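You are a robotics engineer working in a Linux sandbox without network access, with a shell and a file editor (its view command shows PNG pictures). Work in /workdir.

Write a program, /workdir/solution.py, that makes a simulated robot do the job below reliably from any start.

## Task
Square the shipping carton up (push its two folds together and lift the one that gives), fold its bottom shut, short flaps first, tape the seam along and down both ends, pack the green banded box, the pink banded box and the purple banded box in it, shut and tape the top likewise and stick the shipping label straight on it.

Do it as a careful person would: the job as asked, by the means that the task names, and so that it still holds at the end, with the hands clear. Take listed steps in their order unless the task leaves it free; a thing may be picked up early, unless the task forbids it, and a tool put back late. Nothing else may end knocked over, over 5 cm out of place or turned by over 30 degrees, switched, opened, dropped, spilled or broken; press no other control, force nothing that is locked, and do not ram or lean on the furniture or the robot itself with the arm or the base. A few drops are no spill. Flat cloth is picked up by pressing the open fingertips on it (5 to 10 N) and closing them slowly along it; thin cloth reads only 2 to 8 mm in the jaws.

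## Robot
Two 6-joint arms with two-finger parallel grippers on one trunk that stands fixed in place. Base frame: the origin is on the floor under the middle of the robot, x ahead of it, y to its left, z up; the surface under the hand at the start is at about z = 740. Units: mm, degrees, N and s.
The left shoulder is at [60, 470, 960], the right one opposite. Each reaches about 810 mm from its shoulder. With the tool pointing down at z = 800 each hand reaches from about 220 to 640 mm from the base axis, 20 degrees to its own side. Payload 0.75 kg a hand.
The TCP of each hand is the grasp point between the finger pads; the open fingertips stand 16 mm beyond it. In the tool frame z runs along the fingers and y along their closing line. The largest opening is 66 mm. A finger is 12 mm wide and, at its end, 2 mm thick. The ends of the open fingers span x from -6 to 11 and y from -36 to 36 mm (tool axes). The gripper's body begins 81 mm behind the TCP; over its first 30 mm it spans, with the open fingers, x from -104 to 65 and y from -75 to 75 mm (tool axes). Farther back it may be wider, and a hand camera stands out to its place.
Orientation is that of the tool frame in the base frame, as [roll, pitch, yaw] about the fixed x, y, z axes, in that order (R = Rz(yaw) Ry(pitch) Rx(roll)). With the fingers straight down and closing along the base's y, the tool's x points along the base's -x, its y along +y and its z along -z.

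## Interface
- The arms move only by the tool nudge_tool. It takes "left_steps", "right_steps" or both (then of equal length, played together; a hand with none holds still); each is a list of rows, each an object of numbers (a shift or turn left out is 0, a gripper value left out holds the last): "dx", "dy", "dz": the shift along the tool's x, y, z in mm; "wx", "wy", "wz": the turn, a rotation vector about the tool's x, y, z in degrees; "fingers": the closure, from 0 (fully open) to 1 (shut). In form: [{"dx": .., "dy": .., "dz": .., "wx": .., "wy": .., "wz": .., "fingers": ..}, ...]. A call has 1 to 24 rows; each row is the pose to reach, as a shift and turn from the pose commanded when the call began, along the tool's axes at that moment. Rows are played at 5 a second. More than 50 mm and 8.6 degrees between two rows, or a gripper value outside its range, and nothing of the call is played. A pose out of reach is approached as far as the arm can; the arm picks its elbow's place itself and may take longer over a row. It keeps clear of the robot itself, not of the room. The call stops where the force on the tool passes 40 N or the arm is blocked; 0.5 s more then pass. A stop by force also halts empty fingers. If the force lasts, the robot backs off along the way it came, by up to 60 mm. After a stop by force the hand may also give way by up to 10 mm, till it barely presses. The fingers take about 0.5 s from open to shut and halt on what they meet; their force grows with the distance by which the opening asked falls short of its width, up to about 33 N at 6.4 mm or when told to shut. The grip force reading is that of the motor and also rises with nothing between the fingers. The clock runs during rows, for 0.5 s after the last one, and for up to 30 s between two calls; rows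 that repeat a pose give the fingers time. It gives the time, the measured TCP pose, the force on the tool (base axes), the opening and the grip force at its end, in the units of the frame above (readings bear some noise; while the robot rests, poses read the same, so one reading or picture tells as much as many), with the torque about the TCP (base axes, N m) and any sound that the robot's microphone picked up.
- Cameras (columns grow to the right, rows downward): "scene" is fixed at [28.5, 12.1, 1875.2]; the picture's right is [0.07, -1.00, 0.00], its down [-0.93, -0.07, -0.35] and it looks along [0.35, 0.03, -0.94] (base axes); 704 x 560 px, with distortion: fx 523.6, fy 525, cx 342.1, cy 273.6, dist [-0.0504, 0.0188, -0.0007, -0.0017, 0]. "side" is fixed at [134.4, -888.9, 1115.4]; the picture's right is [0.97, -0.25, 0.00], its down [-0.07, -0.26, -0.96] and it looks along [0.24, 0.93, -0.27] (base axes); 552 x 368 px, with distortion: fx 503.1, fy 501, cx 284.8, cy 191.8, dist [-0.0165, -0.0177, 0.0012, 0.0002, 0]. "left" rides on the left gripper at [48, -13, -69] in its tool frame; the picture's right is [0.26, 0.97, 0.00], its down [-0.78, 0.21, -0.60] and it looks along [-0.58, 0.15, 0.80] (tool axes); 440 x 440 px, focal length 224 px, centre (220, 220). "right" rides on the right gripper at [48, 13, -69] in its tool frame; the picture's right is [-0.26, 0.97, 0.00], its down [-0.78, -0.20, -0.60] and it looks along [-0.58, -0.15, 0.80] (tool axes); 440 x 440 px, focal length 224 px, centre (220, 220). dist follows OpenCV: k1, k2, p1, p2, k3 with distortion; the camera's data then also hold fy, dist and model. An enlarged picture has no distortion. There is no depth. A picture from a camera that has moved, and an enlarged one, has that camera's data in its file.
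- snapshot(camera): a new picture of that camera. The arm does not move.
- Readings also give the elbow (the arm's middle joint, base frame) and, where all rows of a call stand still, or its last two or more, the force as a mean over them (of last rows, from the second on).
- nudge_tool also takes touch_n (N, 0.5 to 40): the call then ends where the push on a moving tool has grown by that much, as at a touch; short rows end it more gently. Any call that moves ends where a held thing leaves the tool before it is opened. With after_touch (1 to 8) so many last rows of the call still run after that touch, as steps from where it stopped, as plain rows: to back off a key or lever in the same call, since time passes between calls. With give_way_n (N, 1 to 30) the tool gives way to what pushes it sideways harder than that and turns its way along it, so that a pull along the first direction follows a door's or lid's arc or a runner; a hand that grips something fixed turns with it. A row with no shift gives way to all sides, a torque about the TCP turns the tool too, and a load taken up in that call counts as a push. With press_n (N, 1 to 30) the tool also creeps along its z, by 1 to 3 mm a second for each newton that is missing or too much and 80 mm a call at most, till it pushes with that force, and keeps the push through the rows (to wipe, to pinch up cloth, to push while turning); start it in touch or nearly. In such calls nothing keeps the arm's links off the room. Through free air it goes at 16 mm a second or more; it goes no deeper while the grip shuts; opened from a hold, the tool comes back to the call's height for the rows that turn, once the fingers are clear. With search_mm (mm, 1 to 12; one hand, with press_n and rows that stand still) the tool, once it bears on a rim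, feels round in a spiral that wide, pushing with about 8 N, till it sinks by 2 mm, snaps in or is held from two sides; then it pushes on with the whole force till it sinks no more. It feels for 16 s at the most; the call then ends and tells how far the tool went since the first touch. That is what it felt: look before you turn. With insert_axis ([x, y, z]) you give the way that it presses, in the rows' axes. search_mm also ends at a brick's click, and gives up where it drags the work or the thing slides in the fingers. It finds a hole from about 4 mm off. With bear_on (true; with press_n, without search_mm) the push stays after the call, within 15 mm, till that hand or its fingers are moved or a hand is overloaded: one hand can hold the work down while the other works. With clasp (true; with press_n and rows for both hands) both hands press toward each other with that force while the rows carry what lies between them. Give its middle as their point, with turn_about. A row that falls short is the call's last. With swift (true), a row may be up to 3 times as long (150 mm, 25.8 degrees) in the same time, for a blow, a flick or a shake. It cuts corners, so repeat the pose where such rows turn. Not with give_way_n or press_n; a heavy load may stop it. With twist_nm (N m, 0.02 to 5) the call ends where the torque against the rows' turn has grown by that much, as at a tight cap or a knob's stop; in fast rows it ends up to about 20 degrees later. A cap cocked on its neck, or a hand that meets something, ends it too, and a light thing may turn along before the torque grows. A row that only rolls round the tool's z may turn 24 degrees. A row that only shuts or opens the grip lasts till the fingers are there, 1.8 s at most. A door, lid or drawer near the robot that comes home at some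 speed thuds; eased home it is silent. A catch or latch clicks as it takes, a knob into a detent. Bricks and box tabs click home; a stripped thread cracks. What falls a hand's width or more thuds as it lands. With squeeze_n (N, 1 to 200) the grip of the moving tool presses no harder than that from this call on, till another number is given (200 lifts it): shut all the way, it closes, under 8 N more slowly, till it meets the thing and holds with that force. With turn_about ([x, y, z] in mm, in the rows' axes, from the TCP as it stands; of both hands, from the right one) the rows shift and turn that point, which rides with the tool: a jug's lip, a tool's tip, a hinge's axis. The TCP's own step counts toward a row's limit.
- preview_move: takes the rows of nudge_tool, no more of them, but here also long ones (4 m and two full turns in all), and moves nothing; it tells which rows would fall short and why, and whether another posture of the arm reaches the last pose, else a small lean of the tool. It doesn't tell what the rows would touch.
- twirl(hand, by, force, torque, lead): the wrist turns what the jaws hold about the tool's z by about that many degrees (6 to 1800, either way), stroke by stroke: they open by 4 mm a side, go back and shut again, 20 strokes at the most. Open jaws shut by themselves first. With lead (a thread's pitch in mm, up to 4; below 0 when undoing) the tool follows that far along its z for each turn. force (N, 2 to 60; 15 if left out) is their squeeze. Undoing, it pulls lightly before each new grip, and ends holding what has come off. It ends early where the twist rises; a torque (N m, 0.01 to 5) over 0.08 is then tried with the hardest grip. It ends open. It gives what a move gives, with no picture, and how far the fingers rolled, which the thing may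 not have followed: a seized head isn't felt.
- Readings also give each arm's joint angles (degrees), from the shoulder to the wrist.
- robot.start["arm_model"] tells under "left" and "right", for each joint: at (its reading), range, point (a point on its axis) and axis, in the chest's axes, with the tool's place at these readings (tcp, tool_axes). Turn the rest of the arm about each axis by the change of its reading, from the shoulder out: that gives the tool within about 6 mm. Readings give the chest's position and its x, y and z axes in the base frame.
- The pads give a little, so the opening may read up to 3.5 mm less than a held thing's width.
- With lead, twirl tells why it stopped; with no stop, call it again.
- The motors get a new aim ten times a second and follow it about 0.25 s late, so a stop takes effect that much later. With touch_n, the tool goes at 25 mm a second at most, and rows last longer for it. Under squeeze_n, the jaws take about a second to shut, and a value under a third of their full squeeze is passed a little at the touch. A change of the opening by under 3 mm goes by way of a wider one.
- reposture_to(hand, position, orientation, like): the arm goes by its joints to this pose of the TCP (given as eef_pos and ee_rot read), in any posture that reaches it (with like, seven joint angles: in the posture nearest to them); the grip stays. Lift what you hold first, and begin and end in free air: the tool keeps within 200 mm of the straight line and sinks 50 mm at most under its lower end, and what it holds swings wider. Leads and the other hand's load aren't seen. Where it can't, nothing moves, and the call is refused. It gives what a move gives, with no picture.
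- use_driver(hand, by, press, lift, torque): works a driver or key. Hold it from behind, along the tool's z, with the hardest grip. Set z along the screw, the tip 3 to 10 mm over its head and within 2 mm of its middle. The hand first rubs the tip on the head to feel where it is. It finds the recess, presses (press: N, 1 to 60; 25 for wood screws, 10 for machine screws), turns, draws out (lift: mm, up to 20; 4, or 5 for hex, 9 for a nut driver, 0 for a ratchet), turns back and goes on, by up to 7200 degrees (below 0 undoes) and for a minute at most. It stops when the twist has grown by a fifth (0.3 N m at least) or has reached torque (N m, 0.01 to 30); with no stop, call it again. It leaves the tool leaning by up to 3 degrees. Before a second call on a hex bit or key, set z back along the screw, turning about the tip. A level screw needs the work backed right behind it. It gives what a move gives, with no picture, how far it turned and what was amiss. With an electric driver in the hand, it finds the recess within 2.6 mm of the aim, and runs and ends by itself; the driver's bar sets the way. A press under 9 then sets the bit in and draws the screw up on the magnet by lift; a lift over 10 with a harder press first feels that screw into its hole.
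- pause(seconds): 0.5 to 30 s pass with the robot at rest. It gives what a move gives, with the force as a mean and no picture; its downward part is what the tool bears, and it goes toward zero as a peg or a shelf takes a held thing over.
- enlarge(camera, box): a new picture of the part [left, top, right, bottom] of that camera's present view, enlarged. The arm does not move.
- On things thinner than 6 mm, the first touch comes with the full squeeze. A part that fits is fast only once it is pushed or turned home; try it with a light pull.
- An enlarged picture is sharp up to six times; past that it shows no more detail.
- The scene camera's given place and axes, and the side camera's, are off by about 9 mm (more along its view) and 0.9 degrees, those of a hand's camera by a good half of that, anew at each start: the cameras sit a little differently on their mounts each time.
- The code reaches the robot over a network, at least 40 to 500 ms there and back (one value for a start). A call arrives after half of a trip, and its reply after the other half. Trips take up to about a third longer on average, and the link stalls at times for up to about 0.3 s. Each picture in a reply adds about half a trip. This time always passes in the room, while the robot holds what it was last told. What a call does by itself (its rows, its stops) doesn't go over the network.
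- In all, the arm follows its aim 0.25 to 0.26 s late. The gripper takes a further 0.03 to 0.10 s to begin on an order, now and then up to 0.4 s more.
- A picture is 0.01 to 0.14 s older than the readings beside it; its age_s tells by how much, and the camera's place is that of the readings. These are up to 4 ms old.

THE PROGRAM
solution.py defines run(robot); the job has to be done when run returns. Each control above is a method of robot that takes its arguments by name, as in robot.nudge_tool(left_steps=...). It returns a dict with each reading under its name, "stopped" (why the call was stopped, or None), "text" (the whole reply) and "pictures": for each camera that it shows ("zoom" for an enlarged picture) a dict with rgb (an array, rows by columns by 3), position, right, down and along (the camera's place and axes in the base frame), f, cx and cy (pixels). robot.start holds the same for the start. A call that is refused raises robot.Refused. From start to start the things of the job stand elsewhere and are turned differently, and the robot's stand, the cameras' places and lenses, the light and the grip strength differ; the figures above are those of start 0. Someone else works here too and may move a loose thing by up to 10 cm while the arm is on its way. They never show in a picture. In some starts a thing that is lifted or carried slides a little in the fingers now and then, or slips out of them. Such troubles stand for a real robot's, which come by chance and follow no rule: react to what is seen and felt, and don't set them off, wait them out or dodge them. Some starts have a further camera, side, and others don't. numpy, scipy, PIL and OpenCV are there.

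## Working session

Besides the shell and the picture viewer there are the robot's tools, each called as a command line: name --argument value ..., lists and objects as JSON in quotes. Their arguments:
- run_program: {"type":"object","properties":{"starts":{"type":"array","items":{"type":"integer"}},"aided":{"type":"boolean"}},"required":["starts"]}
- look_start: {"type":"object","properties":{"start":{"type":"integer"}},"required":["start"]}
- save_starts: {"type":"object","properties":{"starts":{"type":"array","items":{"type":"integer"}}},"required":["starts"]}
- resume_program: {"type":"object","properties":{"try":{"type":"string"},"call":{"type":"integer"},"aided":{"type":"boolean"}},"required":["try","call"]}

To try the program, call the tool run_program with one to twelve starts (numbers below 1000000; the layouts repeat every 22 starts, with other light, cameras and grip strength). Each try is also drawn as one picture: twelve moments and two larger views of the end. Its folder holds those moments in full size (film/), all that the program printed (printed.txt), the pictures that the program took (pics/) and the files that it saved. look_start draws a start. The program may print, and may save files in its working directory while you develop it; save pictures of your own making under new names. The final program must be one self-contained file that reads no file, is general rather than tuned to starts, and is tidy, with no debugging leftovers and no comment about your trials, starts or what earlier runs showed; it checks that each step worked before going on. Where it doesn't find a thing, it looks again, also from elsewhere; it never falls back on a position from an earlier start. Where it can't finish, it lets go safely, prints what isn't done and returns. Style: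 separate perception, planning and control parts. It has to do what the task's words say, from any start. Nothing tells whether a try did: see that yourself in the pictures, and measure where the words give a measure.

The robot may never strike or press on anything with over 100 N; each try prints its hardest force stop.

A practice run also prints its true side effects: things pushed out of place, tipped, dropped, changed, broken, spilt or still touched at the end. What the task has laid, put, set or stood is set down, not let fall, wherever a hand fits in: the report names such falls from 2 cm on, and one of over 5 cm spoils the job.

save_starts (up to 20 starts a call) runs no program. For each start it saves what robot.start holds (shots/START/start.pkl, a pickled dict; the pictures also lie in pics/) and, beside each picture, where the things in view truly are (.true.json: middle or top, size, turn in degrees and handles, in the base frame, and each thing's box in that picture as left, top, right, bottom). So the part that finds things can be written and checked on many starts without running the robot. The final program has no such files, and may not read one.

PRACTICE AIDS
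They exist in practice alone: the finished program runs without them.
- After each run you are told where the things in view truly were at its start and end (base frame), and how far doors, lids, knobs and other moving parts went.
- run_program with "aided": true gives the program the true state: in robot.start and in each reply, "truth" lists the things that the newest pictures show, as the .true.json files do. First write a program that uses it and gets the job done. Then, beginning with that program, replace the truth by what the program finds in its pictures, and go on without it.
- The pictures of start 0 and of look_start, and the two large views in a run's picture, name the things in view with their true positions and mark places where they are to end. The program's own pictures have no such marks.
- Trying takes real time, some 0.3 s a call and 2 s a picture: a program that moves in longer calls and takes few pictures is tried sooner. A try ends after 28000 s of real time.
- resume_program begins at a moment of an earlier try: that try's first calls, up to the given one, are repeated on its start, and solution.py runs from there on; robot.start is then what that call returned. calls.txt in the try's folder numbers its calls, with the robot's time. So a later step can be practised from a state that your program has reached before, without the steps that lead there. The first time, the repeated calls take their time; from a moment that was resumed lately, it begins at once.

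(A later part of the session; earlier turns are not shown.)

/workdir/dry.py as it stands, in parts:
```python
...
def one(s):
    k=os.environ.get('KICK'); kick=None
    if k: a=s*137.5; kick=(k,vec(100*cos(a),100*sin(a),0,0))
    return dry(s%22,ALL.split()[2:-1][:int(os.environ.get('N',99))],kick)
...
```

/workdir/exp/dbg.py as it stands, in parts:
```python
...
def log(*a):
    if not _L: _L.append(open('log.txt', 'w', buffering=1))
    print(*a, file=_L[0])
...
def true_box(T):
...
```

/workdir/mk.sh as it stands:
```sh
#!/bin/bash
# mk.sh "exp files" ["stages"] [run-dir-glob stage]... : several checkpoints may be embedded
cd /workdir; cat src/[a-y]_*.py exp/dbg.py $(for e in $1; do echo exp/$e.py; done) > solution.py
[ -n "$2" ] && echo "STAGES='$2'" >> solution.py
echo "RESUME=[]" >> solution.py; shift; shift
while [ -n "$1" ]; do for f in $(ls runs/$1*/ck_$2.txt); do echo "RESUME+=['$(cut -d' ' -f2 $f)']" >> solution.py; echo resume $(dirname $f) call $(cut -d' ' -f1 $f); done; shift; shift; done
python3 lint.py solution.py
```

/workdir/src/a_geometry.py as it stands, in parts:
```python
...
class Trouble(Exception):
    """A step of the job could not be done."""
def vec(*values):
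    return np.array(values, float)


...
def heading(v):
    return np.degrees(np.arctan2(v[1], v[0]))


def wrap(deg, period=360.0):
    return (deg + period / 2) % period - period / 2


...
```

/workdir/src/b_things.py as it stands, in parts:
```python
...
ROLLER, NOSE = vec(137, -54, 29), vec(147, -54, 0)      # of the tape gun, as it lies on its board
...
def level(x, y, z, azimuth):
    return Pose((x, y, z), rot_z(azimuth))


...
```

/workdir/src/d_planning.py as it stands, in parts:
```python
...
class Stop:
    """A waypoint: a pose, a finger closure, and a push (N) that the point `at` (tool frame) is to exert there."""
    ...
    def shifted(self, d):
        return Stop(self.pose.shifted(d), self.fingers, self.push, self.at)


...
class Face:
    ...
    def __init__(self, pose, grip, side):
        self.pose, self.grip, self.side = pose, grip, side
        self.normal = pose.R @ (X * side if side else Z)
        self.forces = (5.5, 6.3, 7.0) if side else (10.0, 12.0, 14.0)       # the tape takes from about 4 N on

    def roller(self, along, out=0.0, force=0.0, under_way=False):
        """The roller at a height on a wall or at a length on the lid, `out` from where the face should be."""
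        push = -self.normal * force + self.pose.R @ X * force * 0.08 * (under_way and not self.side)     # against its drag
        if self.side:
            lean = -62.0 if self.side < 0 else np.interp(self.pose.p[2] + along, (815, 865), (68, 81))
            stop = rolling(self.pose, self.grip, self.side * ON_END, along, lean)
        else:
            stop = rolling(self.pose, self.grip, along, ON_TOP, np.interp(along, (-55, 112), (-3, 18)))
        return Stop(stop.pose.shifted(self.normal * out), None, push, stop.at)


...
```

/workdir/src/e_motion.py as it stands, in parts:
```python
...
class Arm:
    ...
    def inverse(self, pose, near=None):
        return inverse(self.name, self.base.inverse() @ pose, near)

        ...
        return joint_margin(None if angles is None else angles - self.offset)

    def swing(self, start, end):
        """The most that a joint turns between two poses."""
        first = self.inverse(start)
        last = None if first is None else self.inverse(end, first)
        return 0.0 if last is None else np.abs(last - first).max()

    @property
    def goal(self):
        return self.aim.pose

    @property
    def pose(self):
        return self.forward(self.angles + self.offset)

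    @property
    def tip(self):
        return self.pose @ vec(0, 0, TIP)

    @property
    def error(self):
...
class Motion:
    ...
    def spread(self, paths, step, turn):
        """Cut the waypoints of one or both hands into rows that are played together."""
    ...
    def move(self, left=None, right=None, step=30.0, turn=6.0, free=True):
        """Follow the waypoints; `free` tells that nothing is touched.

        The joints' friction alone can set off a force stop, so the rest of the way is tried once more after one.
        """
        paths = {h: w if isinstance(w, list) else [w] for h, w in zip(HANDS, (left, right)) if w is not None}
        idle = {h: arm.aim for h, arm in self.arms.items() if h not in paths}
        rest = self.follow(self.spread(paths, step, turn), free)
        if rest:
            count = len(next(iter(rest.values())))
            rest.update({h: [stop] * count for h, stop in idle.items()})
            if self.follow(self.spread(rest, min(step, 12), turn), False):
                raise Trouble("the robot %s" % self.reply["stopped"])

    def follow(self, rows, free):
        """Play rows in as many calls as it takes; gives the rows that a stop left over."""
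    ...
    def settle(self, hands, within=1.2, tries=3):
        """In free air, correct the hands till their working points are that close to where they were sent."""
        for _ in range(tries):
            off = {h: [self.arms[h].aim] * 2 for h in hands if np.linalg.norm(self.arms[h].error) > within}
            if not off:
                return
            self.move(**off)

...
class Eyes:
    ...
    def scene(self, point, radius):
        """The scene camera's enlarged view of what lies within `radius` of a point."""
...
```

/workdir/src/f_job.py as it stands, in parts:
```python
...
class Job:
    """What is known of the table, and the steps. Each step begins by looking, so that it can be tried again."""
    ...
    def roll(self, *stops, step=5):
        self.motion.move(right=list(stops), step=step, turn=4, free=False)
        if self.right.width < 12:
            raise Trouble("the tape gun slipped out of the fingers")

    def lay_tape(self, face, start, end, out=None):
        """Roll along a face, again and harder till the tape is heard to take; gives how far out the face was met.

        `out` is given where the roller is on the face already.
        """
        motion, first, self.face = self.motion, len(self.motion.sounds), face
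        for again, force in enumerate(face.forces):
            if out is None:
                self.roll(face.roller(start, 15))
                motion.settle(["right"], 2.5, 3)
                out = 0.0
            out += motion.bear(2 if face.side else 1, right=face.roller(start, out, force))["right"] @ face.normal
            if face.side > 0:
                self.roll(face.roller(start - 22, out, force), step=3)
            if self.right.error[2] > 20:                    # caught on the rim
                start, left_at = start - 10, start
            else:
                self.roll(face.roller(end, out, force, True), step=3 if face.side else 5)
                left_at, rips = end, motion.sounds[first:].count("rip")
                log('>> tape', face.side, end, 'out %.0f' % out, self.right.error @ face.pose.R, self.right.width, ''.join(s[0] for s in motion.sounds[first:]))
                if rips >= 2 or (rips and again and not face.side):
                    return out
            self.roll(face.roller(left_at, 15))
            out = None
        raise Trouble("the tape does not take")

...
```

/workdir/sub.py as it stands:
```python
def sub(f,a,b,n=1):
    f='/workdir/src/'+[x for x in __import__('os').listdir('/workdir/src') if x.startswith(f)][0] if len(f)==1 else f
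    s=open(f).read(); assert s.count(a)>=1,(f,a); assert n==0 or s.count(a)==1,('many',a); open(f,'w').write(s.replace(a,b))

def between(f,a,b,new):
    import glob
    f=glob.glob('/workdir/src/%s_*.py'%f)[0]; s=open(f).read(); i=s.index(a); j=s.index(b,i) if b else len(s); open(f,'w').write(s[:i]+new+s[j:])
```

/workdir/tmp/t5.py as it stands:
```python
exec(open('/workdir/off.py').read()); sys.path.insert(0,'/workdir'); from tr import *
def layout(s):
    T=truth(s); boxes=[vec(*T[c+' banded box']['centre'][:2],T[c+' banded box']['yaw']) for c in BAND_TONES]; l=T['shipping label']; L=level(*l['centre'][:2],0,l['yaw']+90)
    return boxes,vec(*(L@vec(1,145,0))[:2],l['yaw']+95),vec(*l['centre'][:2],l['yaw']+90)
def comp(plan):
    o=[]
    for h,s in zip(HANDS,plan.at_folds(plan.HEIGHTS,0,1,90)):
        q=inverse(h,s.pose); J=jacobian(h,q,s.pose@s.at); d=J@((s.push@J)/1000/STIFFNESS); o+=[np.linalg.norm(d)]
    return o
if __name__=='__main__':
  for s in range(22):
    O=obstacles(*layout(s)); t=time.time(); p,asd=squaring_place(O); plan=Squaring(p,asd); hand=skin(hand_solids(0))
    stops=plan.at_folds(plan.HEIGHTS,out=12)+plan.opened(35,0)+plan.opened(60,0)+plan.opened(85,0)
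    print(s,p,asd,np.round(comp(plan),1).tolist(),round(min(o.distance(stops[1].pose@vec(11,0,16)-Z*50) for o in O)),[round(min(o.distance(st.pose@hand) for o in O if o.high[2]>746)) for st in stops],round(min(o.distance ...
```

```bash
cd /workdir && python3 - <<'EOF'
import re,glob,numpy as np
D={}
for f in sorted(glob.glob('runs/06[2-9]*/log.txt')):
    for l in open(f):
        m=re.match(r'>> tape (-?\d) (-?\d+) out (\S+) \[(.*)\] (\S+) ?(\w*)',l)
        if m: D.setdefault((int(m[1]),int(m[2])),[]).append([float(x) for x in m[4].split()]+[float(m[3]),m[6].count('r'),m[6].count('s'),f[5:8]=='069'])
np.set_printoptions(precision=1,suppress=True)
for k,v in sorted(D.items()):
    v=np.array(v); print(k,len(v),'mean',v.mean(0)[:5],'sd',v.std(0)[:4],'y range',v[:,1].min(),v[:,1].max(),'snaps',int((v[:,5]>0).sum()),'rips<2',int((v[:,4]<2).sum()),'| 069',v[v[:,6]>0].mean(0)[:3],v[v[:,6]>0][:,0].min())
EOF
grep ">>" runs/071_start69/log.txt | grep "seen\|true" | head -8
```

```text
(-1, 58) 74 mean [ 1.4  3.6 -7.7 -3.1  2. ] sd [1.  1.3 2.5 2.3] y range 1.0 7.8 snaps 2 rips<2 9 | 069 [ 1.2  3.5 -8.3] 0.4
(0, -55) 129 mean [-11.1   6.5  -0.2  -0.9   2. ] sd [4.9 1.9 0.5 2.2] y range 1.7 14.1 snaps 3 rips<2 67 | 069 [-6.   6.  -0.1] -12.0
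(0, 0) 66 mean [-6.2  5.   0.7 -1.9  2.7] sd [3.3 2.  0.7 2.4] y range 0.5 9.5 snaps 2 rips<2 2 | 069 [-2.2  5.6  0.5] -5.6
(0, 56) 68 mean [-9.4  1.1  0.4 -1.2  2.5] sd [5.6 2.2 0.9 2.1] y range -5.6 6.5 snaps 3 rips<2 4 | 069 [-4.7  1.2  0.2] -14.4
(0, 112) 67 mean [-9.1  0.9 -0.8 -0.7  2.5] sd [6.3 2.4 1.3 2. ] y range -4.2 7.1 snaps 1 rips<2 3 | 069 [-4.6  1.1 -0.6] -14.5
(1, 8) 61 mean [-1.4  1.1  5.8 -2.8  2.4] sd [1.5 1.5 3.1 3.3] y range -1.8 4.7 snaps 3 rips<2 0 | 069 [-1.2  1.   5.8] -4.2
>>     #122 true [382.   23.  888.1] az 94.7 up [   0    0 -100] th 90 baB=53 frB=53 leB=94 riB=91
>>     seen [380.   21.9  95.   90. ] 1.00 0.90
>>     #124 true [382.   23.1 888. ] az 94.7 up [   0    0 -100] th 90 baB=53 frB=53 leB=94 riB=91
>>     #132 true [356.2 -30.8 888.1] az 146.9 up [   0    0 -100] th 90 baB=53 frB=53 leB=94 riB=91
>>     seen [353.3 -32.1 147.   90.7] 1.00 0.82
>>     #144 true [356.3 -30.9 888. ] az 147.0 up [   0    0 -100] th 90 baB=53 frB=53 riB=91
>>     seen [353.3 -32.4 146.9  90.5] 1.00 0.84
>>     #147 true [356.2 -30.8 888. ] az 146.9 up [   0    0 -100] th 90 baB=53 frB=53 leB=94 riB=91
```

```bash
cd /workdir && cat > tmp/ed71.py <<'EOF'
from sub import sub, between
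sub('d', '''        self.forces = (5.5, 6.3, 7.0) if side else (10.0, 12.0, 14.0)       # the tape takes from about 4 N on
''', '''        self.forces = (5.5, 6.3, 7.0) if side else (10.0, 12.0, 14.0)       # the tape takes from about 4 N on
        self.aside = 0.0                                                    # makes up for the pressing arm's swerve
''')
sub('d', '''        return Stop(stop.pose.shifted(self.normal * out), None, push, stop.at)
''', '''        return Stop(stop.pose.shifted(self.normal * out + self.pose.R @ Y * self.aside * (force > 0)), None, push, stop.at)

    def steer(self, error):
        """Take note of how far the roller is from where it was sent."""
        self.aside = np.clip(-error @ self.pose.R @ Y, -12, 12)
''')
sub('f', '''            if face.side > 0:
                self.roll(face.roller(start - 22, out, force), step=3)
''', '''            if face.side > 0:
                self.roll(face.roller(start - 22, out, force), step=3)
''')
sub('f', '''                self.roll(face.roller(end, out, force, True), step=3 if face.side else 5)
''', '''                for along in (end,) if face.side > 0 else np.linspace(start, end, 4)[1:]:
                    face.steer(self.right.error)
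                    self.roll(face.roller(along, out, force, True), step=3 if face.side else 5)
                    log('>>     piece', face.side, along, 'y %.1f aside %.1f' % (self.right.error @ face.pose.R @ Y + face.aside, face.aside))
''')
sub('e', '''        The joints' friction alone can set off a force stop, so the rest of the way is tried once more after one.
''', '''        The joints' friction alone can set off a force stop, the more so in a stretched arm, so the rest of the way is
        tried again after one.
''')
sub('e', '''        if rest:
            count = len(next(iter(rest.values())))
            rest.update({h: [stop] * count for h, stop in idle.items()})
            if self.follow(self.spread(rest, min(step, 12), turn), False):
                raise Trouble("the robot %s" % self.reply["stopped"])
''', '''        for _ in range(3 if any(arm.stretched for arm in self.arms.values()) else 1):
            if rest:
                count = len(next(iter(rest.values())))
                rest.update({h: [stop] * count for h, stop in idle.items()})
                rest = self.follow(self.spread(rest, min(step, 12), turn), False)
        if rest:
            raise Trouble("the robot %s" % self.reply["stopped"])
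''')
sub('e', '''    @property
    def error(self):''', '''    @property
    def stretched(self):
        return self.angles[2] < 62

    @property
    def error(self):''')
EOF
PYTHONPATH=. python3 tmp/ed71.py; cat > exp/g2.py <<'EOF'

def gun_truth(job, what):
    r = job.motion.robot
    G = job.right.pose @ job.gun_grip.inverse(); P = job.face.pose
    job.eyes.scene(G @ vec(0, 0, 29), 190)
    pickle.dump((what, G.p, G.R, P.p, P.R), open('gun_%03d.pkl' % r.n, 'wb'))
    if 'red tape gun' not in r.fresh: return
    K, _ = true_box(r.T)
    K = level(*K.p, heading(P.R[:, 0]) + wrap(heading(K.R[:, 0]) - heading(P.R[:, 0]), 180)).inverse()
    g = r.T.get('red tape gun')
    c, h = K @ vec(*g['centre']), K @ vec(*g['handles'][0])
    log('>> GUN', what, 'c %.1f h %.1f roller %.1f' % (c[1], h[1], c[1] + 1.45 * (c[1] - h[1])), 'est', *[(P.inverse() @ (G @ p))[1].round(1) for p in (vec(0, 0, 29), vec(-93, -20, 29), ROLLER)], 'yaw %.0f' % (g['yaw'] + heading(K.R[:, 0])), 'tilt', g['tilt'])
_lay = Job.lay_tape
def lay_tape(self, face, start, end, out=None):
    if out is None:
        self.face = face; self.roll(face.roller(start, 15)); self.motion.settle(["right"], 2.5, 3); gun_truth(self, 'air%d' % face.side)
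    out = _lay(self, face, start, end, out)
    gun_truth(self, 'on%d_%d' % (face.side, end))
    return out
Job.lay_tape = lay_tape
EOF
OMP_NUM_THREADS=1 python3 dry.py 0 5 2>&1 | grep -i "trouble\|error"; ./mk.sh g2 "calibrate stock square stand bottom seal flip green pink purple top seal2"
```

```text
(no output)
```

run_program --starts '[66,73,74,75,76,77,78,79]' --aided true

```text
start 66: the program ran to its end; ended at 1177 s after 506 calls; force stops 0; side effects: none; picture: runs/072_start66/film.png
truly, at the start (base frame, mm): shipping carton middle [338.0, 125.0, 742.0], turned -53.0 degrees; green banded box middle [474.0, 476.0, 800.0], turned -113.0 degrees; shipping carton inside top [291.0, 90.0, 826.0], turned -53.0 degrees; pink banded box middle [567.0, 440.0, 800.0], turned -111.0 degrees; purple banded box middle [660.0, 404.0, 800.0], turned -109.0 degrees; shipping label middle [406.0, -404.0, 821.0], turned -88.0 degrees; shipping carton front bottom flap middle [253.0, 61.0, 742.0], turned to 0.0 degrees (shut 90.0, open 0.0); shipping carton left bottom flap middle [234.0, 93.0, 749.0], turned to 0.0 degrees (shut 90.0, open 0.0); shipping carton back bottom flap middle [352.0, -71.0, 751.0], turned to 0.0 degrees (shut 90.0, open 0.0); shipping carton left wall middle [316.0, 155.0, 749.0], turned to 2.0 degrees (shut 90.0, open 0.0); shipping carton back wall middle [437.0, -7.0, 751.0], turned to 178.0 degrees (shut 90.0, open 0.0); shipping carton right bottom flap middle [377.0, -99.0, 745.0], turned to -0.0 degrees (shut 90.0, open 0.0); shipping carton right wall middle [460.0, -38.0, 745.0], turned to 2.0 degrees (shut 90.0, open 0.0); shipping carton front top flap middle [424.0, 189.0, 742.0], turned to 0.0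 degrees (shut 90.0, open 0.0); shipping carton left top flap middle [398.0, 216.0, 749.0], turned to 0.0 degrees (shut 90.0, open 0.0); shipping carton back top flap middle [522.0, 57.0, 751.0], turned to 0.0 degrees (shut 90.0, open 0.0)
truly, at the end (base frame, mm): shipping carton middle [440.0, 97.0, 806.0], turned -92.0 degrees; green banded box middle [353.0, 17.0, 801.0], turned 178.0 degrees; shipping carton inside top [356.0, 100.0, 748.0], turned -92.0 degrees; pink banded box middle [567.0, 440.0, 800.0], turned -111.0 degrees; purple banded box middle [660.0, 404.0, 800.0], turned -109.0 degrees; shipping label middle [406.0, -404.0, 821.0], turned -88.0 degrees; shipping carton left top flap middle [360.0, 219.0, 909.0], turned to -0.0 degrees (shut 90.0, open 0.0); shipping carton back top flap middle [272.0, 97.0, 913.0], turned to -0.1 degrees (shut 90.0, open 0.0); shipping carton left wall middle [360.0, 219.0, 806.0], turned to 87.7 degrees (shut 90.0, open 0.0); shipping carton front top flap middle [438.0, 97.0, 913.0], turned to 3.0 degrees (shut 90.0, open 0.0); label feeder middle [432.0, -403.0, 783.0], turned -88.0 degrees; red tape gun middle [400.0, -251.0, 775.0], turned 8.0 degrees; shipping carton right top flap middle [352.0, -25.0, 909.0], turned to -0.1 degrees (shut 90.0, open 0.0); tape gun board middle [418.0, -333.0, 743.0], turned -88.0 degrees; shipping carton back wall middle [272.0, 97.0, 806.0], turned to 92.3 degrees (shut 90.0, open 0.0); shipping carton left bottom flap middle [360.0, 177.0, 746.0], turned to 90.0 degrees (shut 90.0, open 0.0)
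truly, parts that move: shipping carton front bottom flap turns from 90 (shut) to 0 (open) degrees: 0 at the start, 0 to 90.4 on the way, 90 at the end; shipping carton left bottom flap turns from 90 (shut) to 0 (open) degrees: 0 at the start, 0 to 153.6 on the way, 90 at the end; shipping carton back bottom flap turns from 90 (shut) to 0 (open) degrees: 0 at the start, 0 to 90.4 on the way, 90 at the end; shipping carton left wall turns from 90 (shut) to 0 (open) degrees: 2 at the start, 2 to 135 on the way, 87.7 at the end; shipping carton back wall turns from 90 (shut) to 0 (open) degrees: 178 at the start, 45 to 178 on the way, 92.3 at the end; shipping carton right bottom flap turns from 90 (shut) to 0 (open) degrees: -0 at the start, -0 to 151.1 on the way, 89.7 at the end; shipping carton right wall turns from 90 (shut) to 0 (open) degrees: 2 at the start, 2 to 135 on the way, 87.7 at the end; shipping carton front top flap turns from 90 (shut) to 0 (open) degrees: 0 at the start, 0 to 8.9 on the way, 3 at the end
TROUBLE in pink the pink banded box is not to be made out

start 73: the program ran to its end; ended at 1220 s after 513 calls; force stops 0; side effects: none; picture: runs/072_start73/film.png
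truly, at the start (base frame, mm): green banded box middle [567.0, 348.0, 800.0], turned -10.0 degrees; shipping carton inside top [367.0, 161.0, 826.0], turned -120.0 degrees; pink banded box middle [581.0, 447.0, 800.0], turned -8.0 degrees; purple banded box middle [596.0, 546.0, 800.0], turned -6.0 degrees; shipping label middle [399.0, -411.0, 821.0], turned -96.0 degrees; shipping carton back wall middle [334.0, -11.0, 751.0], turned to 178.0 degrees (shut 90.0, open 0.0); shipping carton right wall middle [315.0, -43.0, 745.0], turned to 2.0 degrees (shut 90.0, open 0.0); shipping carton back top flap middle [426.0, -64.0, 751.0], turned to 0.0 degrees (shut 90.0, open 0.0); shipping carton right top flap middle [403.0, -95.0, 745.0], turned to -0.0 degrees (shut 90.0, open 0.0); shipping carton back bottom flap middle [242.0, 43.0, 751.0], turned to 0.0 degrees (shut 90.0, open 0.0); shipping carton front top flap middle [509.0, 78.0, 742.0], turned to 0.0 degrees (shut 90.0, open 0.0); shipping carton left wall middle [436.0, 164.0, 749.0], turned to 2.0 degrees (shut 90.0, open 0.0); shipping carton front bottom flap middle [325.0, 186.0, 742.0], turned to 0.0 degrees (shut 90.0, open 0.0); shipping carton left top flap middle [525.0, 112.0, 749.0], turned to 0.0 degrees (shut 90.0, open 0.0); shipping carton left bottom flap middle [348.0, 216.0, 749.0], turned to 0.0 degrees (shut 90.0, open 0.0); red tape gun middle [413.0, -270.0, 775.0], turned -1.0 degrees
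truly, at the end (base frame, mm): shipping carton middle [402.0, 36.0, 806.0], turned -33.0 degrees; green banded box middle [425.0, -81.0, 801.0], turned 57.0 degrees; shipping carton inside top [356.0, -35.0, 748.0], turned -33.0 degrees; pink banded box middle [288.0, 9.0, 801.0], turned 59.0 degrees; purple banded box middle [362.0, -39.0, 797.0], turned 57.0 degrees; shipping label middle [399.0, -411.0, 821.0], turned -96.0 degrees; label feeder middle [425.0, -414.0, 783.0], turned -96.0 degrees; shipping carton back top flap middle [335.0, -72.0, 871.0], turned to 89.9 degrees (shut 90.0, open 0.0); red tape gun middle [414.0, -263.0, 775.0], turned -2.0 degrees; shipping carton right top flap middle [424.0, -80.0, 867.0], turned to 89.9 degrees (shut 90.0, open 0.0); shipping carton back wall middle [312.0, -107.0, 806.0], turned to 90.8 degrees (shut 90.0, open 0.0); tape gun board middle [421.0, -343.0, 743.0], turned -96.0 degrees; shipping carton left top flap middle [290.0, 8.0, 867.0], turned to 89.9 degrees (shut 90.0, open 0.0); shipping carton front top flap middle [379.0, 0.0, 871.0], turned to 90.2 degrees (shut 90.0, open 0.0); shipping carton right wall middle [459.0, -102.0, 806.0], turned to 89.2 degrees (shut 90.0, open 0.0); shipping carton left wall middle [255.0, 31.0, 806.0], turned to 89.2 degrees (shut 90.0, open 0.0)
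truly, parts that move: shipping carton back wall turns from 90 (shut) to 0 (open) degrees: 178 at the start, 45 to 178 on the way, 90.8 at the end; shipping carton right wall turns from 90 (shut) to 0 (open) degrees: 2 at the start, 2 to 135 on the way, 89.2 at the end; shipping carton back top flap turns from 90 (shut) to 0 (open) degrees: 0 at the start, -6.2 to 90.3 on the way, 89.9 at the end; shipping carton right top flap turns from 90 (shut) to 0 (open) degrees: -0 at the start, -0 to 99.4 on the way, 89.9 at the end; shipping carton back bottom flap turns from 90 (shut) to 0 (open) degrees: 0 at the start, -1.5 to 90.4 on the way, 90 at the end; shipping carton front top flap turns from 90 (shut) to 0 (open) degrees: 0 at the start, -1.5 to 90.3 on the way, 90.2 at the end; shipping carton left wall turns from 90 (shut) to 0 (open) degrees: 2 at the start, 2 to 135 on the way, 89.2 at the end; shipping carton front bottom flap turns from 90 (shut) to 0 (open) degrees: 0 at the start, -1.5 to 90.4 on the way, 90 at the end

start 74: the program ran to its end; ended at 1099 s after 491 calls; force stops 0; side effects: none; picture: runs/072_start74/film.png
truly, at the start (base frame, mm): shipping carton middle [378.0, 106.0, 742.0], turned -77.0 degrees; green banded box middle [373.0, 530.0, 800.0], turned 168.0 degrees; shipping carton inside top [321.0, 93.0, 826.0], turned -77.0 degrees; pink banded box middle [356.0, 431.0, 800.0], turned 170.0 degrees; purple banded box middle [339.0, 333.0, 800.0], turned 172.0 degrees; shipping label middle [399.0, -409.0, 821.0], turned -91.0 degrees; shipping carton back bottom flap middle [311.0, -78.0, 751.0], turned to -0.0 degrees (shut 90.0, open 0.0); shipping carton front bottom flap middle [274.0, 82.0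, 742.0], turned to 0.0 degrees (shut 90.0, open 0.0); shipping carton right bottom flap middle [323.0, -114.0, 745.0], turned to 0.4 degrees (shut 90.0, open 0.0); shipping carton left bottom flap middle [269.0, 120.0, 749.0], turned to 0.0 degrees (shut 90.0, open 0.0); shipping carton back wall middle [415.0, -54.0, 751.0], turned to 178.0 degrees (shut 90.0, open 0.0); shipping carton right wall middle [423.0, -91.0, 745.0], turned to 2.0 degrees (shut 90.0, open 0.0); shipping carton left wall middle [369.0, 143.0, 749.0], turned to 2.0 degrees (shut 90.0, open 0.0); shipping carton back top flap middle [519.0, -30.0, 751.0], turned to 0.0 degrees (shut 90.0, open 0.0); shipping carton front top flap middle [481.0, 130.0, 742.0], turned to 0.0 degrees (shut 90.0, open 0.0); shipping carton right top flap middle [523.0, -68.0, 745.0], turned to -0.0 degrees (shut 90.0, open 0.0)
truly, at the end (base frame, mm): shipping carton middle [401.0, 35.0, 806.0], turned -37.0 degrees; green banded box middle [421.0, -83.0, 801.0], turned -125.0 degrees; shipping carton inside top [350.0, -32.0, 748.0], turned -37.0 degrees; pink banded box middle [287.0, 15.0, 801.0], turned -126.0 degrees; purple banded box middle [353.0, -32.0, 797.0], turned -126.0 degrees; shipping label middle [399.0, -409.0, 821.0], turned -91.0 degrees; label feeder middle [425.0, -409.0, 783.0], turned -91.0 degrees; shipping carton back top flap middle [330.0, -70.0, 871.0], turned to 90.0 degrees (shut 90.0, open 0.0); red tape gun middle [405.0, -261.0, 775.0], turned 4.0 degrees; shipping carton right top flap middle [416.0, -83.0, 867.0], turned to 89.9 degrees (shut 90.0, open 0.0); tape gun board middle [416.0, -339.0, 743.0], turned -91.0 degrees; shipping carton back wall middle [305.0, -104.0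, 806.0], turned to 92.3 degrees (shut 90.0, open 0.0); goods board middle [356.0, 431.0, 743.0], turned 170.0 degrees; shipping carton left top flap middle [290.0, 15.0, 867.0], turned to 89.9 degrees (shut 90.0, open 0.0); shipping carton right wall middle [451.0, -107.0, 806.0], turned to 87.7 degrees (shut 90.0, open 0.0); shipping carton front top flap middle [376.0, 2.0, 871.0], turned to 90.2 degrees (shut 90.0, open 0.0)
truly, parts that move: shipping carton back bottom flap turns from 90 (shut) to 0 (open) degrees: -0 at the start, -1.5 to 90.3 on the way, 90 at the end; shipping carton front bottom flap turns from 90 (shut) to 0 (open) degrees: 0 at the start, -1.5 to 90.4 on the way, 90 at the end; shipping carton right bottom flap turns from 90 (shut) to 0 (open) degrees: 0.4 at the start, 0.4 to 147.2 on the way, 89.7 at the end; shipping carton left bottom flap turns from 90 (shut) to 0 (open) degrees: 0 at the start, 0 to 155.2 on the way, 89.7 at the end; shipping carton back wall turns from 90 (shut) to 0 (open) degrees: 178 at the start, 45 to 178 on the way, 92.3 at the end; shipping carton right wall turns from 90 (shut) to 0 (open) degrees: 2 at the start, 2 to 135 on the way, 87.7 at the end; shipping carton left wall turns from 90 (shut) to 0 (open) degrees: 2 at the start, 2 to 135 on the way, 87.7 at the end; shipping carton back top flap turns from 90 (shut) to 0 (open) degrees: 0 at the start, -1.3 to 90.3 on the way, 90 at the end

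start 75: the program ran to its end; ended at 1036 s after 494 calls; force stops 2, the hardest at 44 N; side effects: none; picture: runs/072_start75/film.png
truly, at the start (base frame, mm): shipping carton middle [378.0, 113.0, 742.0], turned -90.0 degrees; green banded box middle [452.0, 534.0, 800.0], turned 173.0 degrees; shipping carton inside top [319.0, 113.0, 826.0], turned -90.0 degrees; pink banded box middle [443.0, 434.0, 800.0], turned 175.0 degrees; purple banded box middle [434.0, 334.0, 800.0], turned 177.0 degrees; shipping label middle [413.0, -417.0, 821.0], turned -90.0 degrees; shipping carton back bottom flap middle [271.0, -52.0, 751.0], turned to 0.0 degrees (shut 90.0, open 0.0); shipping carton back wall middle [378.0, -52.0, 751.0], turned to 178.0 degrees (shut 90.0, open 0.0); shipping carton front bottom flap middle [271.0, 113.0, 742.0], turned to 0.0 degrees (shut 90.0, open 0.0); shipping carton right wall middle [378.0, -90.0, 745.0], turned to 2.0 degrees (shut 90.0, open 0.0); shipping carton left bottom flap middle [275.0, 151.0, 749.0], turned to 0.0 degrees (shut 90.0, open 0.0); shipping carton left wall middle [378.0, 151.0, 749.0], turned to 2.0 degrees (shut 90.0, open 0.0); goods board middle [443.0, 434.0, 743.0], turned 175.0 degrees; shipping carton back top flap middle [485.0, -52.0, 751.0], turned to 0.0 degrees (shut 90.0, open 0.0); shipping carton front top flap middle [485.0, 113.0, 742.0], turned to 0.0 degrees (shut 90.0, open 0.0); shipping carton left top flap middle [481.0, 151.0, 749.0], turned to 0.0 degrees (shut 90.0, open 0.0)
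truly, at the end (base frame, mm): shipping carton middle [401.0, 38.0, 806.0], turned -34.0 degrees; green banded box middle [431.0, -73.0, 801.0], turned -124.0 degrees; shipping carton inside top [354.0, -32.0, 748.0], turned -34.0 degrees; pink banded box middle [284.0, 14.0, 801.0], turned -123.0 degrees; purple banded box middle [350.0, -36.0, 797.0], turned -123.0 degrees; shipping label middle [413.0, -417.0, 821.0], turned -90.0 degrees; shipping carton back top flap middle [330.0, -67.0, 871.0], turned to 90.0 degrees (shut 90.0, open 0.0); red tape gun middle [409.0, -271.0, 775.0], turned 5.0 degrees; label feeder middle [439.0, -417.0, 783.0], turned -90.0 degrees; shipping carton right top flap middle [421.0, -76.0, 867.0], turned to 90.0 degrees (shut 90.0, open 0.0); shipping carton back wall middle [307.0, -102.0, 806.0], turned to 89.9 degrees (shut 90.0, open 0.0); tape gun board middle [428.0, -347.0, 743.0], turned -90.0 degrees; shipping carton left top flap middle [287.0, 12.0, 867.0], turned to 90.0 degrees (shut 90.0, open 0.0); shipping carton right wall middle [455.0, -100.0, 806.0], turned to 90.1 degrees (shut 90.0, open 0.0); goods board middle [443.0, 434.0, 743.0], turned 175.0 degrees; shipping carton front top flap middle [378.0, 3.0, 871.0], turned to 90.3 degrees (shut 90.0, open 0.0)
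truly, parts that move: shipping carton back bottom flap turns from 90 (shut) to 0 (open) degrees: 0 at the start, 0 to 90.6 on the way, 90 at the end; shipping carton back wall turns from 90 (shut) to 0 (open) degrees: 178 at the start, 45 to 178 on the way, 89.9 at the end; shipping carton front bottom flap turns from 90 (shut) to 0 (open) degrees: 0 at the start, 0 to 90.6 on the way, 90 at the end; shipping carton right wall turns from 90 (shut) to 0 (open) degrees: 2 at the start, 2 to 135 on the way, 90.1 at the end; shipping carton left bottom flap turns from 90 (shut) to 0 (open) degrees: 0 at the start, 0 to 157 on the way, 89.7 at the end; shipping carton left wall turns from 90 (shut) to 0 (open) degrees: 2 at the start, 2 to 135 on the way, 90.1 at the end; shipping carton back top flap turns from 90 (shut) to 0 (open) degrees: 0 at the start, -2.1 to 90.3 on the way, 90 at the end; shipping carton front top flap turns from 90 (shut) to 0 (open) degrees: 0 at the start, -1.4 to 90.3 on the way, 90.3 at the end

start 76: the program ran to its end; ended at 999 s after 503 calls; force stops 0; side effects: none; picture: runs/072_start76/film.png
truly, at the start (base frame, mm): shipping carton middle [441.0, 162.0, 742.0], turned -114.0 degrees; green banded box middle [584.0, 498.0, 800.0], turned 110.0 degrees; shipping carton inside top [388.0, 186.0, 826.0], turned -114.0 degrees; pink banded box middle [491.0, 460.0, 800.0], turned 112.0 degrees; purple banded box middle [399.0, 422.0, 800.0], turned 114.0 degrees; shipping label middle [412.0, -403.0, 821.0], turned -77.0 degrees; shipping carton back wall middle [373.0, 12.0, 751.0], turned to 178.0 degrees (shut 90.0, open 0.0); shipping carton right wall middle [357.0, -23.0, 745.0], turned to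 2.0 degrees (shut 90.0, open 0.0); shipping carton back bottom flap middle [276.0, 56.0, 751.0], turned to 0.0 degrees (shut 90.0, open 0.0); shipping carton back top flap middle [470.0, -32.0, 751.0], turned to 0.0 degrees (shut 90.0, open 0.0); red tape gun middle [378.0, -265.0, 775.0], turned 18.0 degrees; shipping carton front bottom flap middle [344.0, 206.0, 742.0], turned to 0.0 degrees (shut 90.0, open 0.0); shipping carton left wall middle [457.0, 196.0, 749.0], turned to 2.0 degrees (shut 90.0, open 0.0); shipping carton front top flap middle [538.0, 118.0, 742.0], turned to 0.0 degrees (shut 90.0, open 0.0); goods board middle [491.0, 460.0, 743.0], turned 112.0 degrees; shipping carton left bottom flap middle [363.0, 239.0, 749.0], turned to 0.0 degrees (shut 90.0, open 0.0)
truly, at the end (base frame, mm): shipping carton middle [398.0, 43.0, 806.0], turned -32.0 degrees; green banded box middle [418.0, -67.0, 801.0], turned -120.0 degrees; shipping carton inside top [353.0, -28.0, 748.0], turned -32.0 degrees; pink banded box middle [279.0, 17.0, 801.0], turned -123.0 degrees; purple banded box middle [350.0, -28.0, 797.0], turned -122.0 degrees; shipping label middle [412.0, -403.0, 821.0], turned -77.0 degrees; label feeder middle [437.0, -398.0, 783.0], turned -77.0 degrees; red tape gun middle [383.0, -255.0, 775.0], turned 10.0 degrees; shipping carton back top flap middle [330.0, -64.0, 871.0], turned to 90.0 degrees (shut 90.0, open 0.0); shipping carton right top flap middle [421.0, -71.0, 867.0], turned to 90.0 degrees (shut 90.0, open 0.0); tape gun board middle [410.0, -332.0, 743.0], turned -77.0 degrees; shipping carton back wall middle [308.0, -100.0, 806.0], turned to 89.9 degrees (shut 90.0, open 0.0); shipping carton left top flap middle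 [285.0, 14.0, 867.0], turned to 90.0 degrees (shut 90.0, open 0.0); shipping carton front top flap middle [376.0, 7.0, 871.0], turned to 90.2 degrees (shut 90.0, open 0.0); shipping carton right wall middle [456.0, -93.0, 806.0], turned to 90.1 degrees (shut 90.0, open 0.0); shipping carton left wall middle [250.0, 36.0, 806.0], turned to 90.1 degrees (shut 90.0, open 0.0)
truly, parts that move: shipping carton back wall turns from 90 (shut) to 0 (open) degrees: 178 at the start, 45 to 178 on the way, 89.9 at the end; shipping carton right wall turns from 90 (shut) to 0 (open) degrees: 2 at the start, 2 to 135 on the way, 90.1 at the end; shipping carton back bottom flap turns from 90 (shut) to 0 (open) degrees: 0 at the start, 0 to 90.3 on the way, 90 at the end; shipping carton back top flap turns from 90 (shut) to 0 (open) degrees: 0 at the start, -1.5 to 90.3 on the way, 90 at the end; shipping carton front bottom flap turns from 90 (shut) to 0 (open) degrees: 0 at the start, 0 to 90.3 on the way, 90 at the end; shipping carton left wall turns from 90 (shut) to 0 (open) degrees: 2 at the start, 2 to 135 on the way, 90.1 at the end; shipping carton front top flap turns from 90 (shut) to 0 (open) degrees: 0 at the start, -1.4 to 90.3 on the way, 90.2 at the end; shipping carton left bottom flap turns from 90 (shut) to 0 (open) degrees: 0 at the start, 0 to 147.1 on the way, 89.7 at the end

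start 77: the program ran to its end; ended at 991 s after 489 calls; force stops 0; side effects: none; picture: runs/072_start77/film.png
truly, at the start (base frame, mm): green banded box middle [592.0, 386.0, 800.0], turned 57.0 degrees; shipping carton inside top [379.0, 71.0, 826.0], turned -87.0 degrees; pink banded box middle [506.0, 438.0, 800.0], turned 59.0 degrees; purple banded box middle [420.0, 489.0, 800.0], turned 61.0 degrees; shipping label middle [413.0, -422.0, 821.0], turned -88.0 degrees; shipping carton back bottom flap middle [340.0, -97.0, 752.0], turned to 0.0 degrees (shut 90.0, open 0.0); shipping carton front bottom flap middle [331.0, 68.0, 742.0], turned to 0.0 degrees (shut 90.0, open 0.0); shipping carton right bottom flap middle [346.0, -134.0, 745.0], turned to 0.0 degrees (shut 90.0, open 0.0); shipping carton left bottom flap middle [333.0, 106.0, 749.0], turned to 0.0 degrees (shut 90.0, open 0.0); shipping carton back wall middle [447.0, -91.0, 752.0], turned to 178.0 degrees (shut 90.0, open 0.0); shipping carton left wall middle [435.0, 111.0, 749.0], turned to 2.0 degrees (shut 90.0, open 0.0); red tape gun middle [407.0, -280.0, 775.0], turned 7.0 degrees; shipping carton back top flap middle [553.0, -85.0, 752.0], turned to 0.0 degrees (shut 90.0, open 0.0); shipping carton front top flap middle [544.0, 80.0, 742.0], turned to 0.0 degrees (shut 90.0, open 0.0); shipping carton left top flap middle [538.0, 117.0, 749.0], turned to 0.0 degrees (shut 90.0, open 0.0)
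truly, at the end (base frame, mm): shipping carton middle [402.0, 43.0, 806.0], turned -33.0 degrees; green banded box middle [420.0, -69.0, 801.0], turned 58.0 degrees; shipping carton inside top [356.0, -27.0, 748.0], turned -33.0 degrees; pink banded box middle [286.0, 16.0, 801.0], turned 58.0 degrees; purple banded box middle [354.0, -25.0, 797.0], turned 58.0 degrees; shipping label middle [413.0, -422.0, 821.0], turned -88.0 degrees; shipping carton back top flap middle [333.0, -63.0, 871.0], turned to 89.9 degrees (shut 90.0, open 0.0); red tape gun middle [413.0, -277.0, 775.0], turned 7.0 degrees; label feeder middle [439.0, -421.0, 783.0], turned -88.0 degrees; shipping carton right top flap middle [423.0, -71.0, 867.0], turned to 90.0 degrees (shut 90.0, open 0.0); shipping carton back wall middle [311.0, -99.0, 806.0], turned to 90.3 degrees (shut 90.0, open 0.0); tape gun board middle [426.0, -352.0, 743.0], turned -88.0 degrees; shipping carton left top flap middle [289.0, 16.0, 867.0], turned to 90.0 degrees (shut 90.0, open 0.0); shipping carton front top flap middle [379.0, 8.0, 871.0], turned to 90.2 degrees (shut 90.0, open 0.0); shipping carton right wall middle [458.0, -94.0, 806.0], turned to 89.7 degrees (shut 90.0, open 0.0); shipping carton left wall middle [254.0, 39.0, 806.0], turned to 89.7 degrees (shut 90.0, open 0.0)
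truly, parts that move: shipping carton back bottom flap turns from 90 (shut) to 0 (open) degrees: 0 at the start, -1.5 to 90.4 on the way, 90 at the end; shipping carton front bottom flap turns from 90 (shut) to 0 (open) degrees: 0 at the start, -1.5 to 90.3 on the way, 90 at the end; shipping carton right bottom flap turns from 90 (shut) to 0 (open) degrees: 0 at the start, 0 to 150.9 on the way, 89.7 at the end; shipping carton left bottom flap turns from 90 (shut) to 0 (open) degrees: 0 at the start, 0 to 147.6 on the way, 89.7 at the end; shipping carton back wall turns from 90 (shut) to 0 (open) degrees: 178 at the start, 45 to 178 on the way, 90.3 at the end; shipping carton left wall turns from 90 (shut) to 0 (open) degrees: 2 at the start, 2 to 135 on the way, 89.7 at the end; shipping carton back top flap turns from 90 (shut) to 0 (open) degrees: 0 at the start, -1.5 to 90.3 on the way, 89.9 at the end; shipping carton front top flap turns from 90 (shut) to 0 (open) degrees: 0 at the start, -1.4 to 90.3 on the way, 90.2 at the end

start 78: the program ran to its end; ended at 1096 s after 474 calls; force stops 0; side effects: none; picture: runs/072_start78/film.png
truly, at the start (base frame, mm): shipping carton middle [444.0, 110.0, 742.0], turned -97.0 degrees; green banded box middle [433.0, 533.0, 800.0], turned -153.0 degrees; shipping carton inside top [386.0, 117.0, 826.0], turned -97.0 degrees; pink banded box middle [481.0, 445.0, 800.0], turned -151.0 degrees; purple banded box middle [530.0, 358.0, 800.0], turned -149.0 degrees; shipping label middle [417.0, -422.0, 821.0], turned -91.0 degrees; shipping carton back bottom flap middle [319.0, -41.0, 751.0], turned to 0.0 degrees (shut 90.0, open 0.0); shipping carton right bottom flap middle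 [318.0, -79.0, 745.0], turned to -0.0 degrees (shut 90.0, open 0.0); shipping carton back wall middle [425.0, -53.0, 751.0], turned to 178.0 degrees (shut 90.0, open 0.0); shipping carton front bottom flap middle [338.0, 123.0, 742.0], turned to 0.0 degrees (shut 90.0, open 0.0); shipping carton left bottom flap middle [346.0, 160.0, 749.0], turned to 0.0 degrees (shut 90.0, open 0.0); shipping carton right wall middle [420.0, -91.0, 745.0], turned to 2.0 degrees (shut 90.0, open 0.0); goods board middle [481.0, 445.0, 743.0], turned -151.0 degrees; shipping carton left wall middle [448.0, 148.0, 749.0], turned to 2.0 degrees (shut 90.0, open 0.0); shipping carton back top flap middle [531.0, -66.0, 751.0], turned to 0.0 degrees (shut 90.0, open 0.0); shipping carton left top flap middle [550.0, 136.0, 749.0], turned to 0.0 degrees (shut 90.0, open 0.0)
truly, at the end (base frame, mm): shipping carton middle [395.0, 43.0, 806.0], turned -36.0 degrees; green banded box middle [416.0, -65.0, 801.0], turned -124.0 degrees; shipping carton inside top [346.0, -25.0, 748.0], turned -36.0 degrees; pink banded box middle [278.0, 25.0, 801.0], turned -125.0 degrees; purple banded box middle [346.0, -26.0, 797.0], turned -125.0 degrees; shipping label middle [417.0, -422.0, 821.0], turned -91.0 degrees; shipping carton back top flap middle [327.0, -63.0, 871.0], turned to 89.9 degrees (shut 90.0, open 0.0); shipping carton right top flap middle [413.0, -75.0, 867.0], turned to 90.0 degrees (shut 90.0, open 0.0); red tape gun middle [422.0, -269.0, 775.0], turned 5.0 degrees; label feeder middle [443.0, -422.0, 783.0], turned -91.0 degrees; shipping carton back wall middle [302.0, -97.0, 806.0], turned to 92.3 degrees (shut 90.0, open 0.0); tape gun board middle [433.0, -352.0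, 743.0], turned -91.0 degrees; shipping carton left top flap middle [285.0, 21.0, 867.0], turned to 90.0 degrees (shut 90.0, open 0.0); shipping carton front top flap middle [371.0, 9.0, 871.0], turned to 90.3 degrees (shut 90.0, open 0.0); shipping carton right wall middle [448.0, -98.0, 806.0], turned to 87.7 degrees (shut 90.0, open 0.0); shipping carton left wall middle [250.0, 44.0, 806.0], turned to 87.7 degrees (shut 90.0, open 0.0)
truly, parts that move: shipping carton back bottom flap turns from 90 (shut) to 0 (open) degrees: 0 at the start, -1.5 to 90.4 on the way, 90 at the end; shipping carton right bottom flap turns from 90 (shut) to 0 (open) degrees: -0 at the start, -0 to 152.7 on the way, 89.7 at the end; shipping carton back wall turns from 90 (shut) to 0 (open) degrees: 178 at the start, 45 to 178 on the way, 92.3 at the end; shipping carton front bottom flap turns from 90 (shut) to 0 (open) degrees: 0 at the start, -1.5 to 90.4 on the way, 90 at the end; shipping carton left bottom flap turns from 90 (shut) to 0 (open) degrees: 0 at the start, 0 to 149.8 on the way, 89.7 at the end; shipping carton right wall turns from 90 (shut) to 0 (open) degrees: 2 at the start, 2 to 135 on the way, 87.7 at the end; shipping carton left wall turns from 90 (shut) to 0 (open) degrees: 2 at the start, 2 to 135 on the way, 87.7 at the end; shipping carton back top flap turns from 90 (shut) to 0 (open) degrees: 0 at the start, -1.5 to 90.3 on the way, 89.9 at the end

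start 79: the program ran to its end; ended at 1012 s after 486 calls; force stops 1, the hardest at 40 N; side effects: none; picture: runs/072_start79/film.png
truly, at the start (base frame, mm): shipping carton middle [431.0, 100.0, 742.0], turned -100.0 degrees; green banded box middle [519.0, 539.0, 800.0], turned 147.0 degrees; shipping carton inside top [373.0, 110.0, 826.0], turned -100.0 degrees; pink banded box middle [468.0, 452.0, 800.0], turned 149.0 degrees; purple banded box middle [417.0, 366.0, 800.0], turned 151.0 degrees; shipping label middle [390.0, -401.0, 821.0], turned -96.0 degrees; shipping carton back bottom flap middle [296.0, -44.0, 752.0], turned to 0.0 degrees (shut 90.0, open 0.0); shipping carton right bottom flap middle [294.0, -82.0, 745.0], turned to -0.0 degrees (shut 90.0, open 0.0); shipping carton back wall middle [401.0, -63.0, 752.0], turned to 178.0 degrees (shut 90.0, open 0.0); shipping carton front bottom flap middle [326.0, 118.0, 742.0], turned to 0.0 degrees (shut 90.0, open 0.0); shipping carton left bottom flap middle [336.0, 155.0, 749.0], turned to 0.0 degrees (shut 90.0, open 0.0); shipping carton right wall middle [395.0, -100.0, 745.0], turned to 2.0 degrees (shut 90.0, open 0.0); shipping carton left wall middle [437.0, 137.0, 749.0], turned to 2.0 degrees (shut 90.0, open 0.0); shipping carton back top flap middle [506.0, -82.0, 752.0], turned to 0.0 degrees (shut 90.0, open 0.0); shipping carton right top flap middle [496.0, -118.0, 745.0], turned to 0.2 degrees (shut 90.0, open 0.0); shipping carton front top flap middle [535.0, 81.0, 742.0], turned to 0.0 degrees (shut 90.0, open 0.0)
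truly, at the end (base frame, mm): shipping carton middle [398.0, 52.0, 806.0], turned -35.0 degrees; green banded box middle [423.0, -66.0, 801.0], turned -123.0 degrees; shipping carton inside top [349.0, -16.0, 748.0], turned -35.0 degrees; pink banded box middle [280.0, 35.0, 801.0], turned -123.0 degrees; purple banded box middle [348.0, -15.0, 797.0], turned -125.0 degrees; shipping label middle [390.0, -401.0, 821.0], turned -96.0 degrees; label feeder middle [416.0, -404.0, 783.0], turned -96.0 degrees; red tape gun middle [396.0, -258.0, 775.0], turned 1.0 degrees; shipping carton back top flap middle [330.0, -55.0, 871.0], turned to 89.9 degrees (shut 90.0, open 0.0); shipping carton right top flap middle [416.0, -66.0, 867.0], turned to 90.0 degrees (shut 90.0, open 0.0); tape gun board middle [412.0, -333.0, 743.0], turned -96.0 degrees; shipping carton back wall middle [306.0, -89.0, 806.0], turned to 92.3 degrees (shut 90.0, open 0.0); shipping carton left top flap middle [287.0, 29.0, 867.0], turned to 90.0 degrees (shut 90.0, open 0.0); shipping carton front top flap middle [373.0, 18.0, 871.0], turned to 90.2 degrees (shut 90.0, open 0.0); shipping carton right wall middle [451.0, -89.0, 806.0], turned to 87.7 degrees (shut 90.0, open 0.0); shipping carton left wall middle [252.0, 52.0, 806.0], turned to 87.7 degrees (shut 90.0, open 0.0)
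truly, parts that move: shipping carton back bottom flap turns from 90 (shut) to 0 (open) degrees: 0 at the start, -1.5 to 90.4 on the way, 90 at the end; shipping carton right bottom flap turns from 90 (shut) to 0 (open) degrees: -0 at the start, -0 to 151.3 on the way, 89.7 at the end; shipping carton back wall turns from 90 (shut) to 0 (open) degrees: 178 at the start, 45 to 178 on the way, 92.3 at the end; shipping carton front bottom flap turns from 90 (shut) to 0 (open) degrees: 0 at the start, -1.5 to 90.4 on the way, 90 at the end; shipping carton left bottom flap turns from 90 (shut) to 0 (open) degrees: 0 at the start, 0 to 153.6 on the way, 89.7 at the end; shipping carton right wall turns from 90 (shut) to 0 (open) degrees: 2 at the start, 2 to 135 on the way, 87.7 at the end; shipping carton left wall turns from 90 (shut) to 0 (open) degrees: 2 at the start, 2 to 135 on the way, 87.7 at the end; shipping carton back top flap turns from 90 (shut) to 0 (open) degrees: 0 at the start, -1.5 to 90.3 on the way, 89.9 at the end
```

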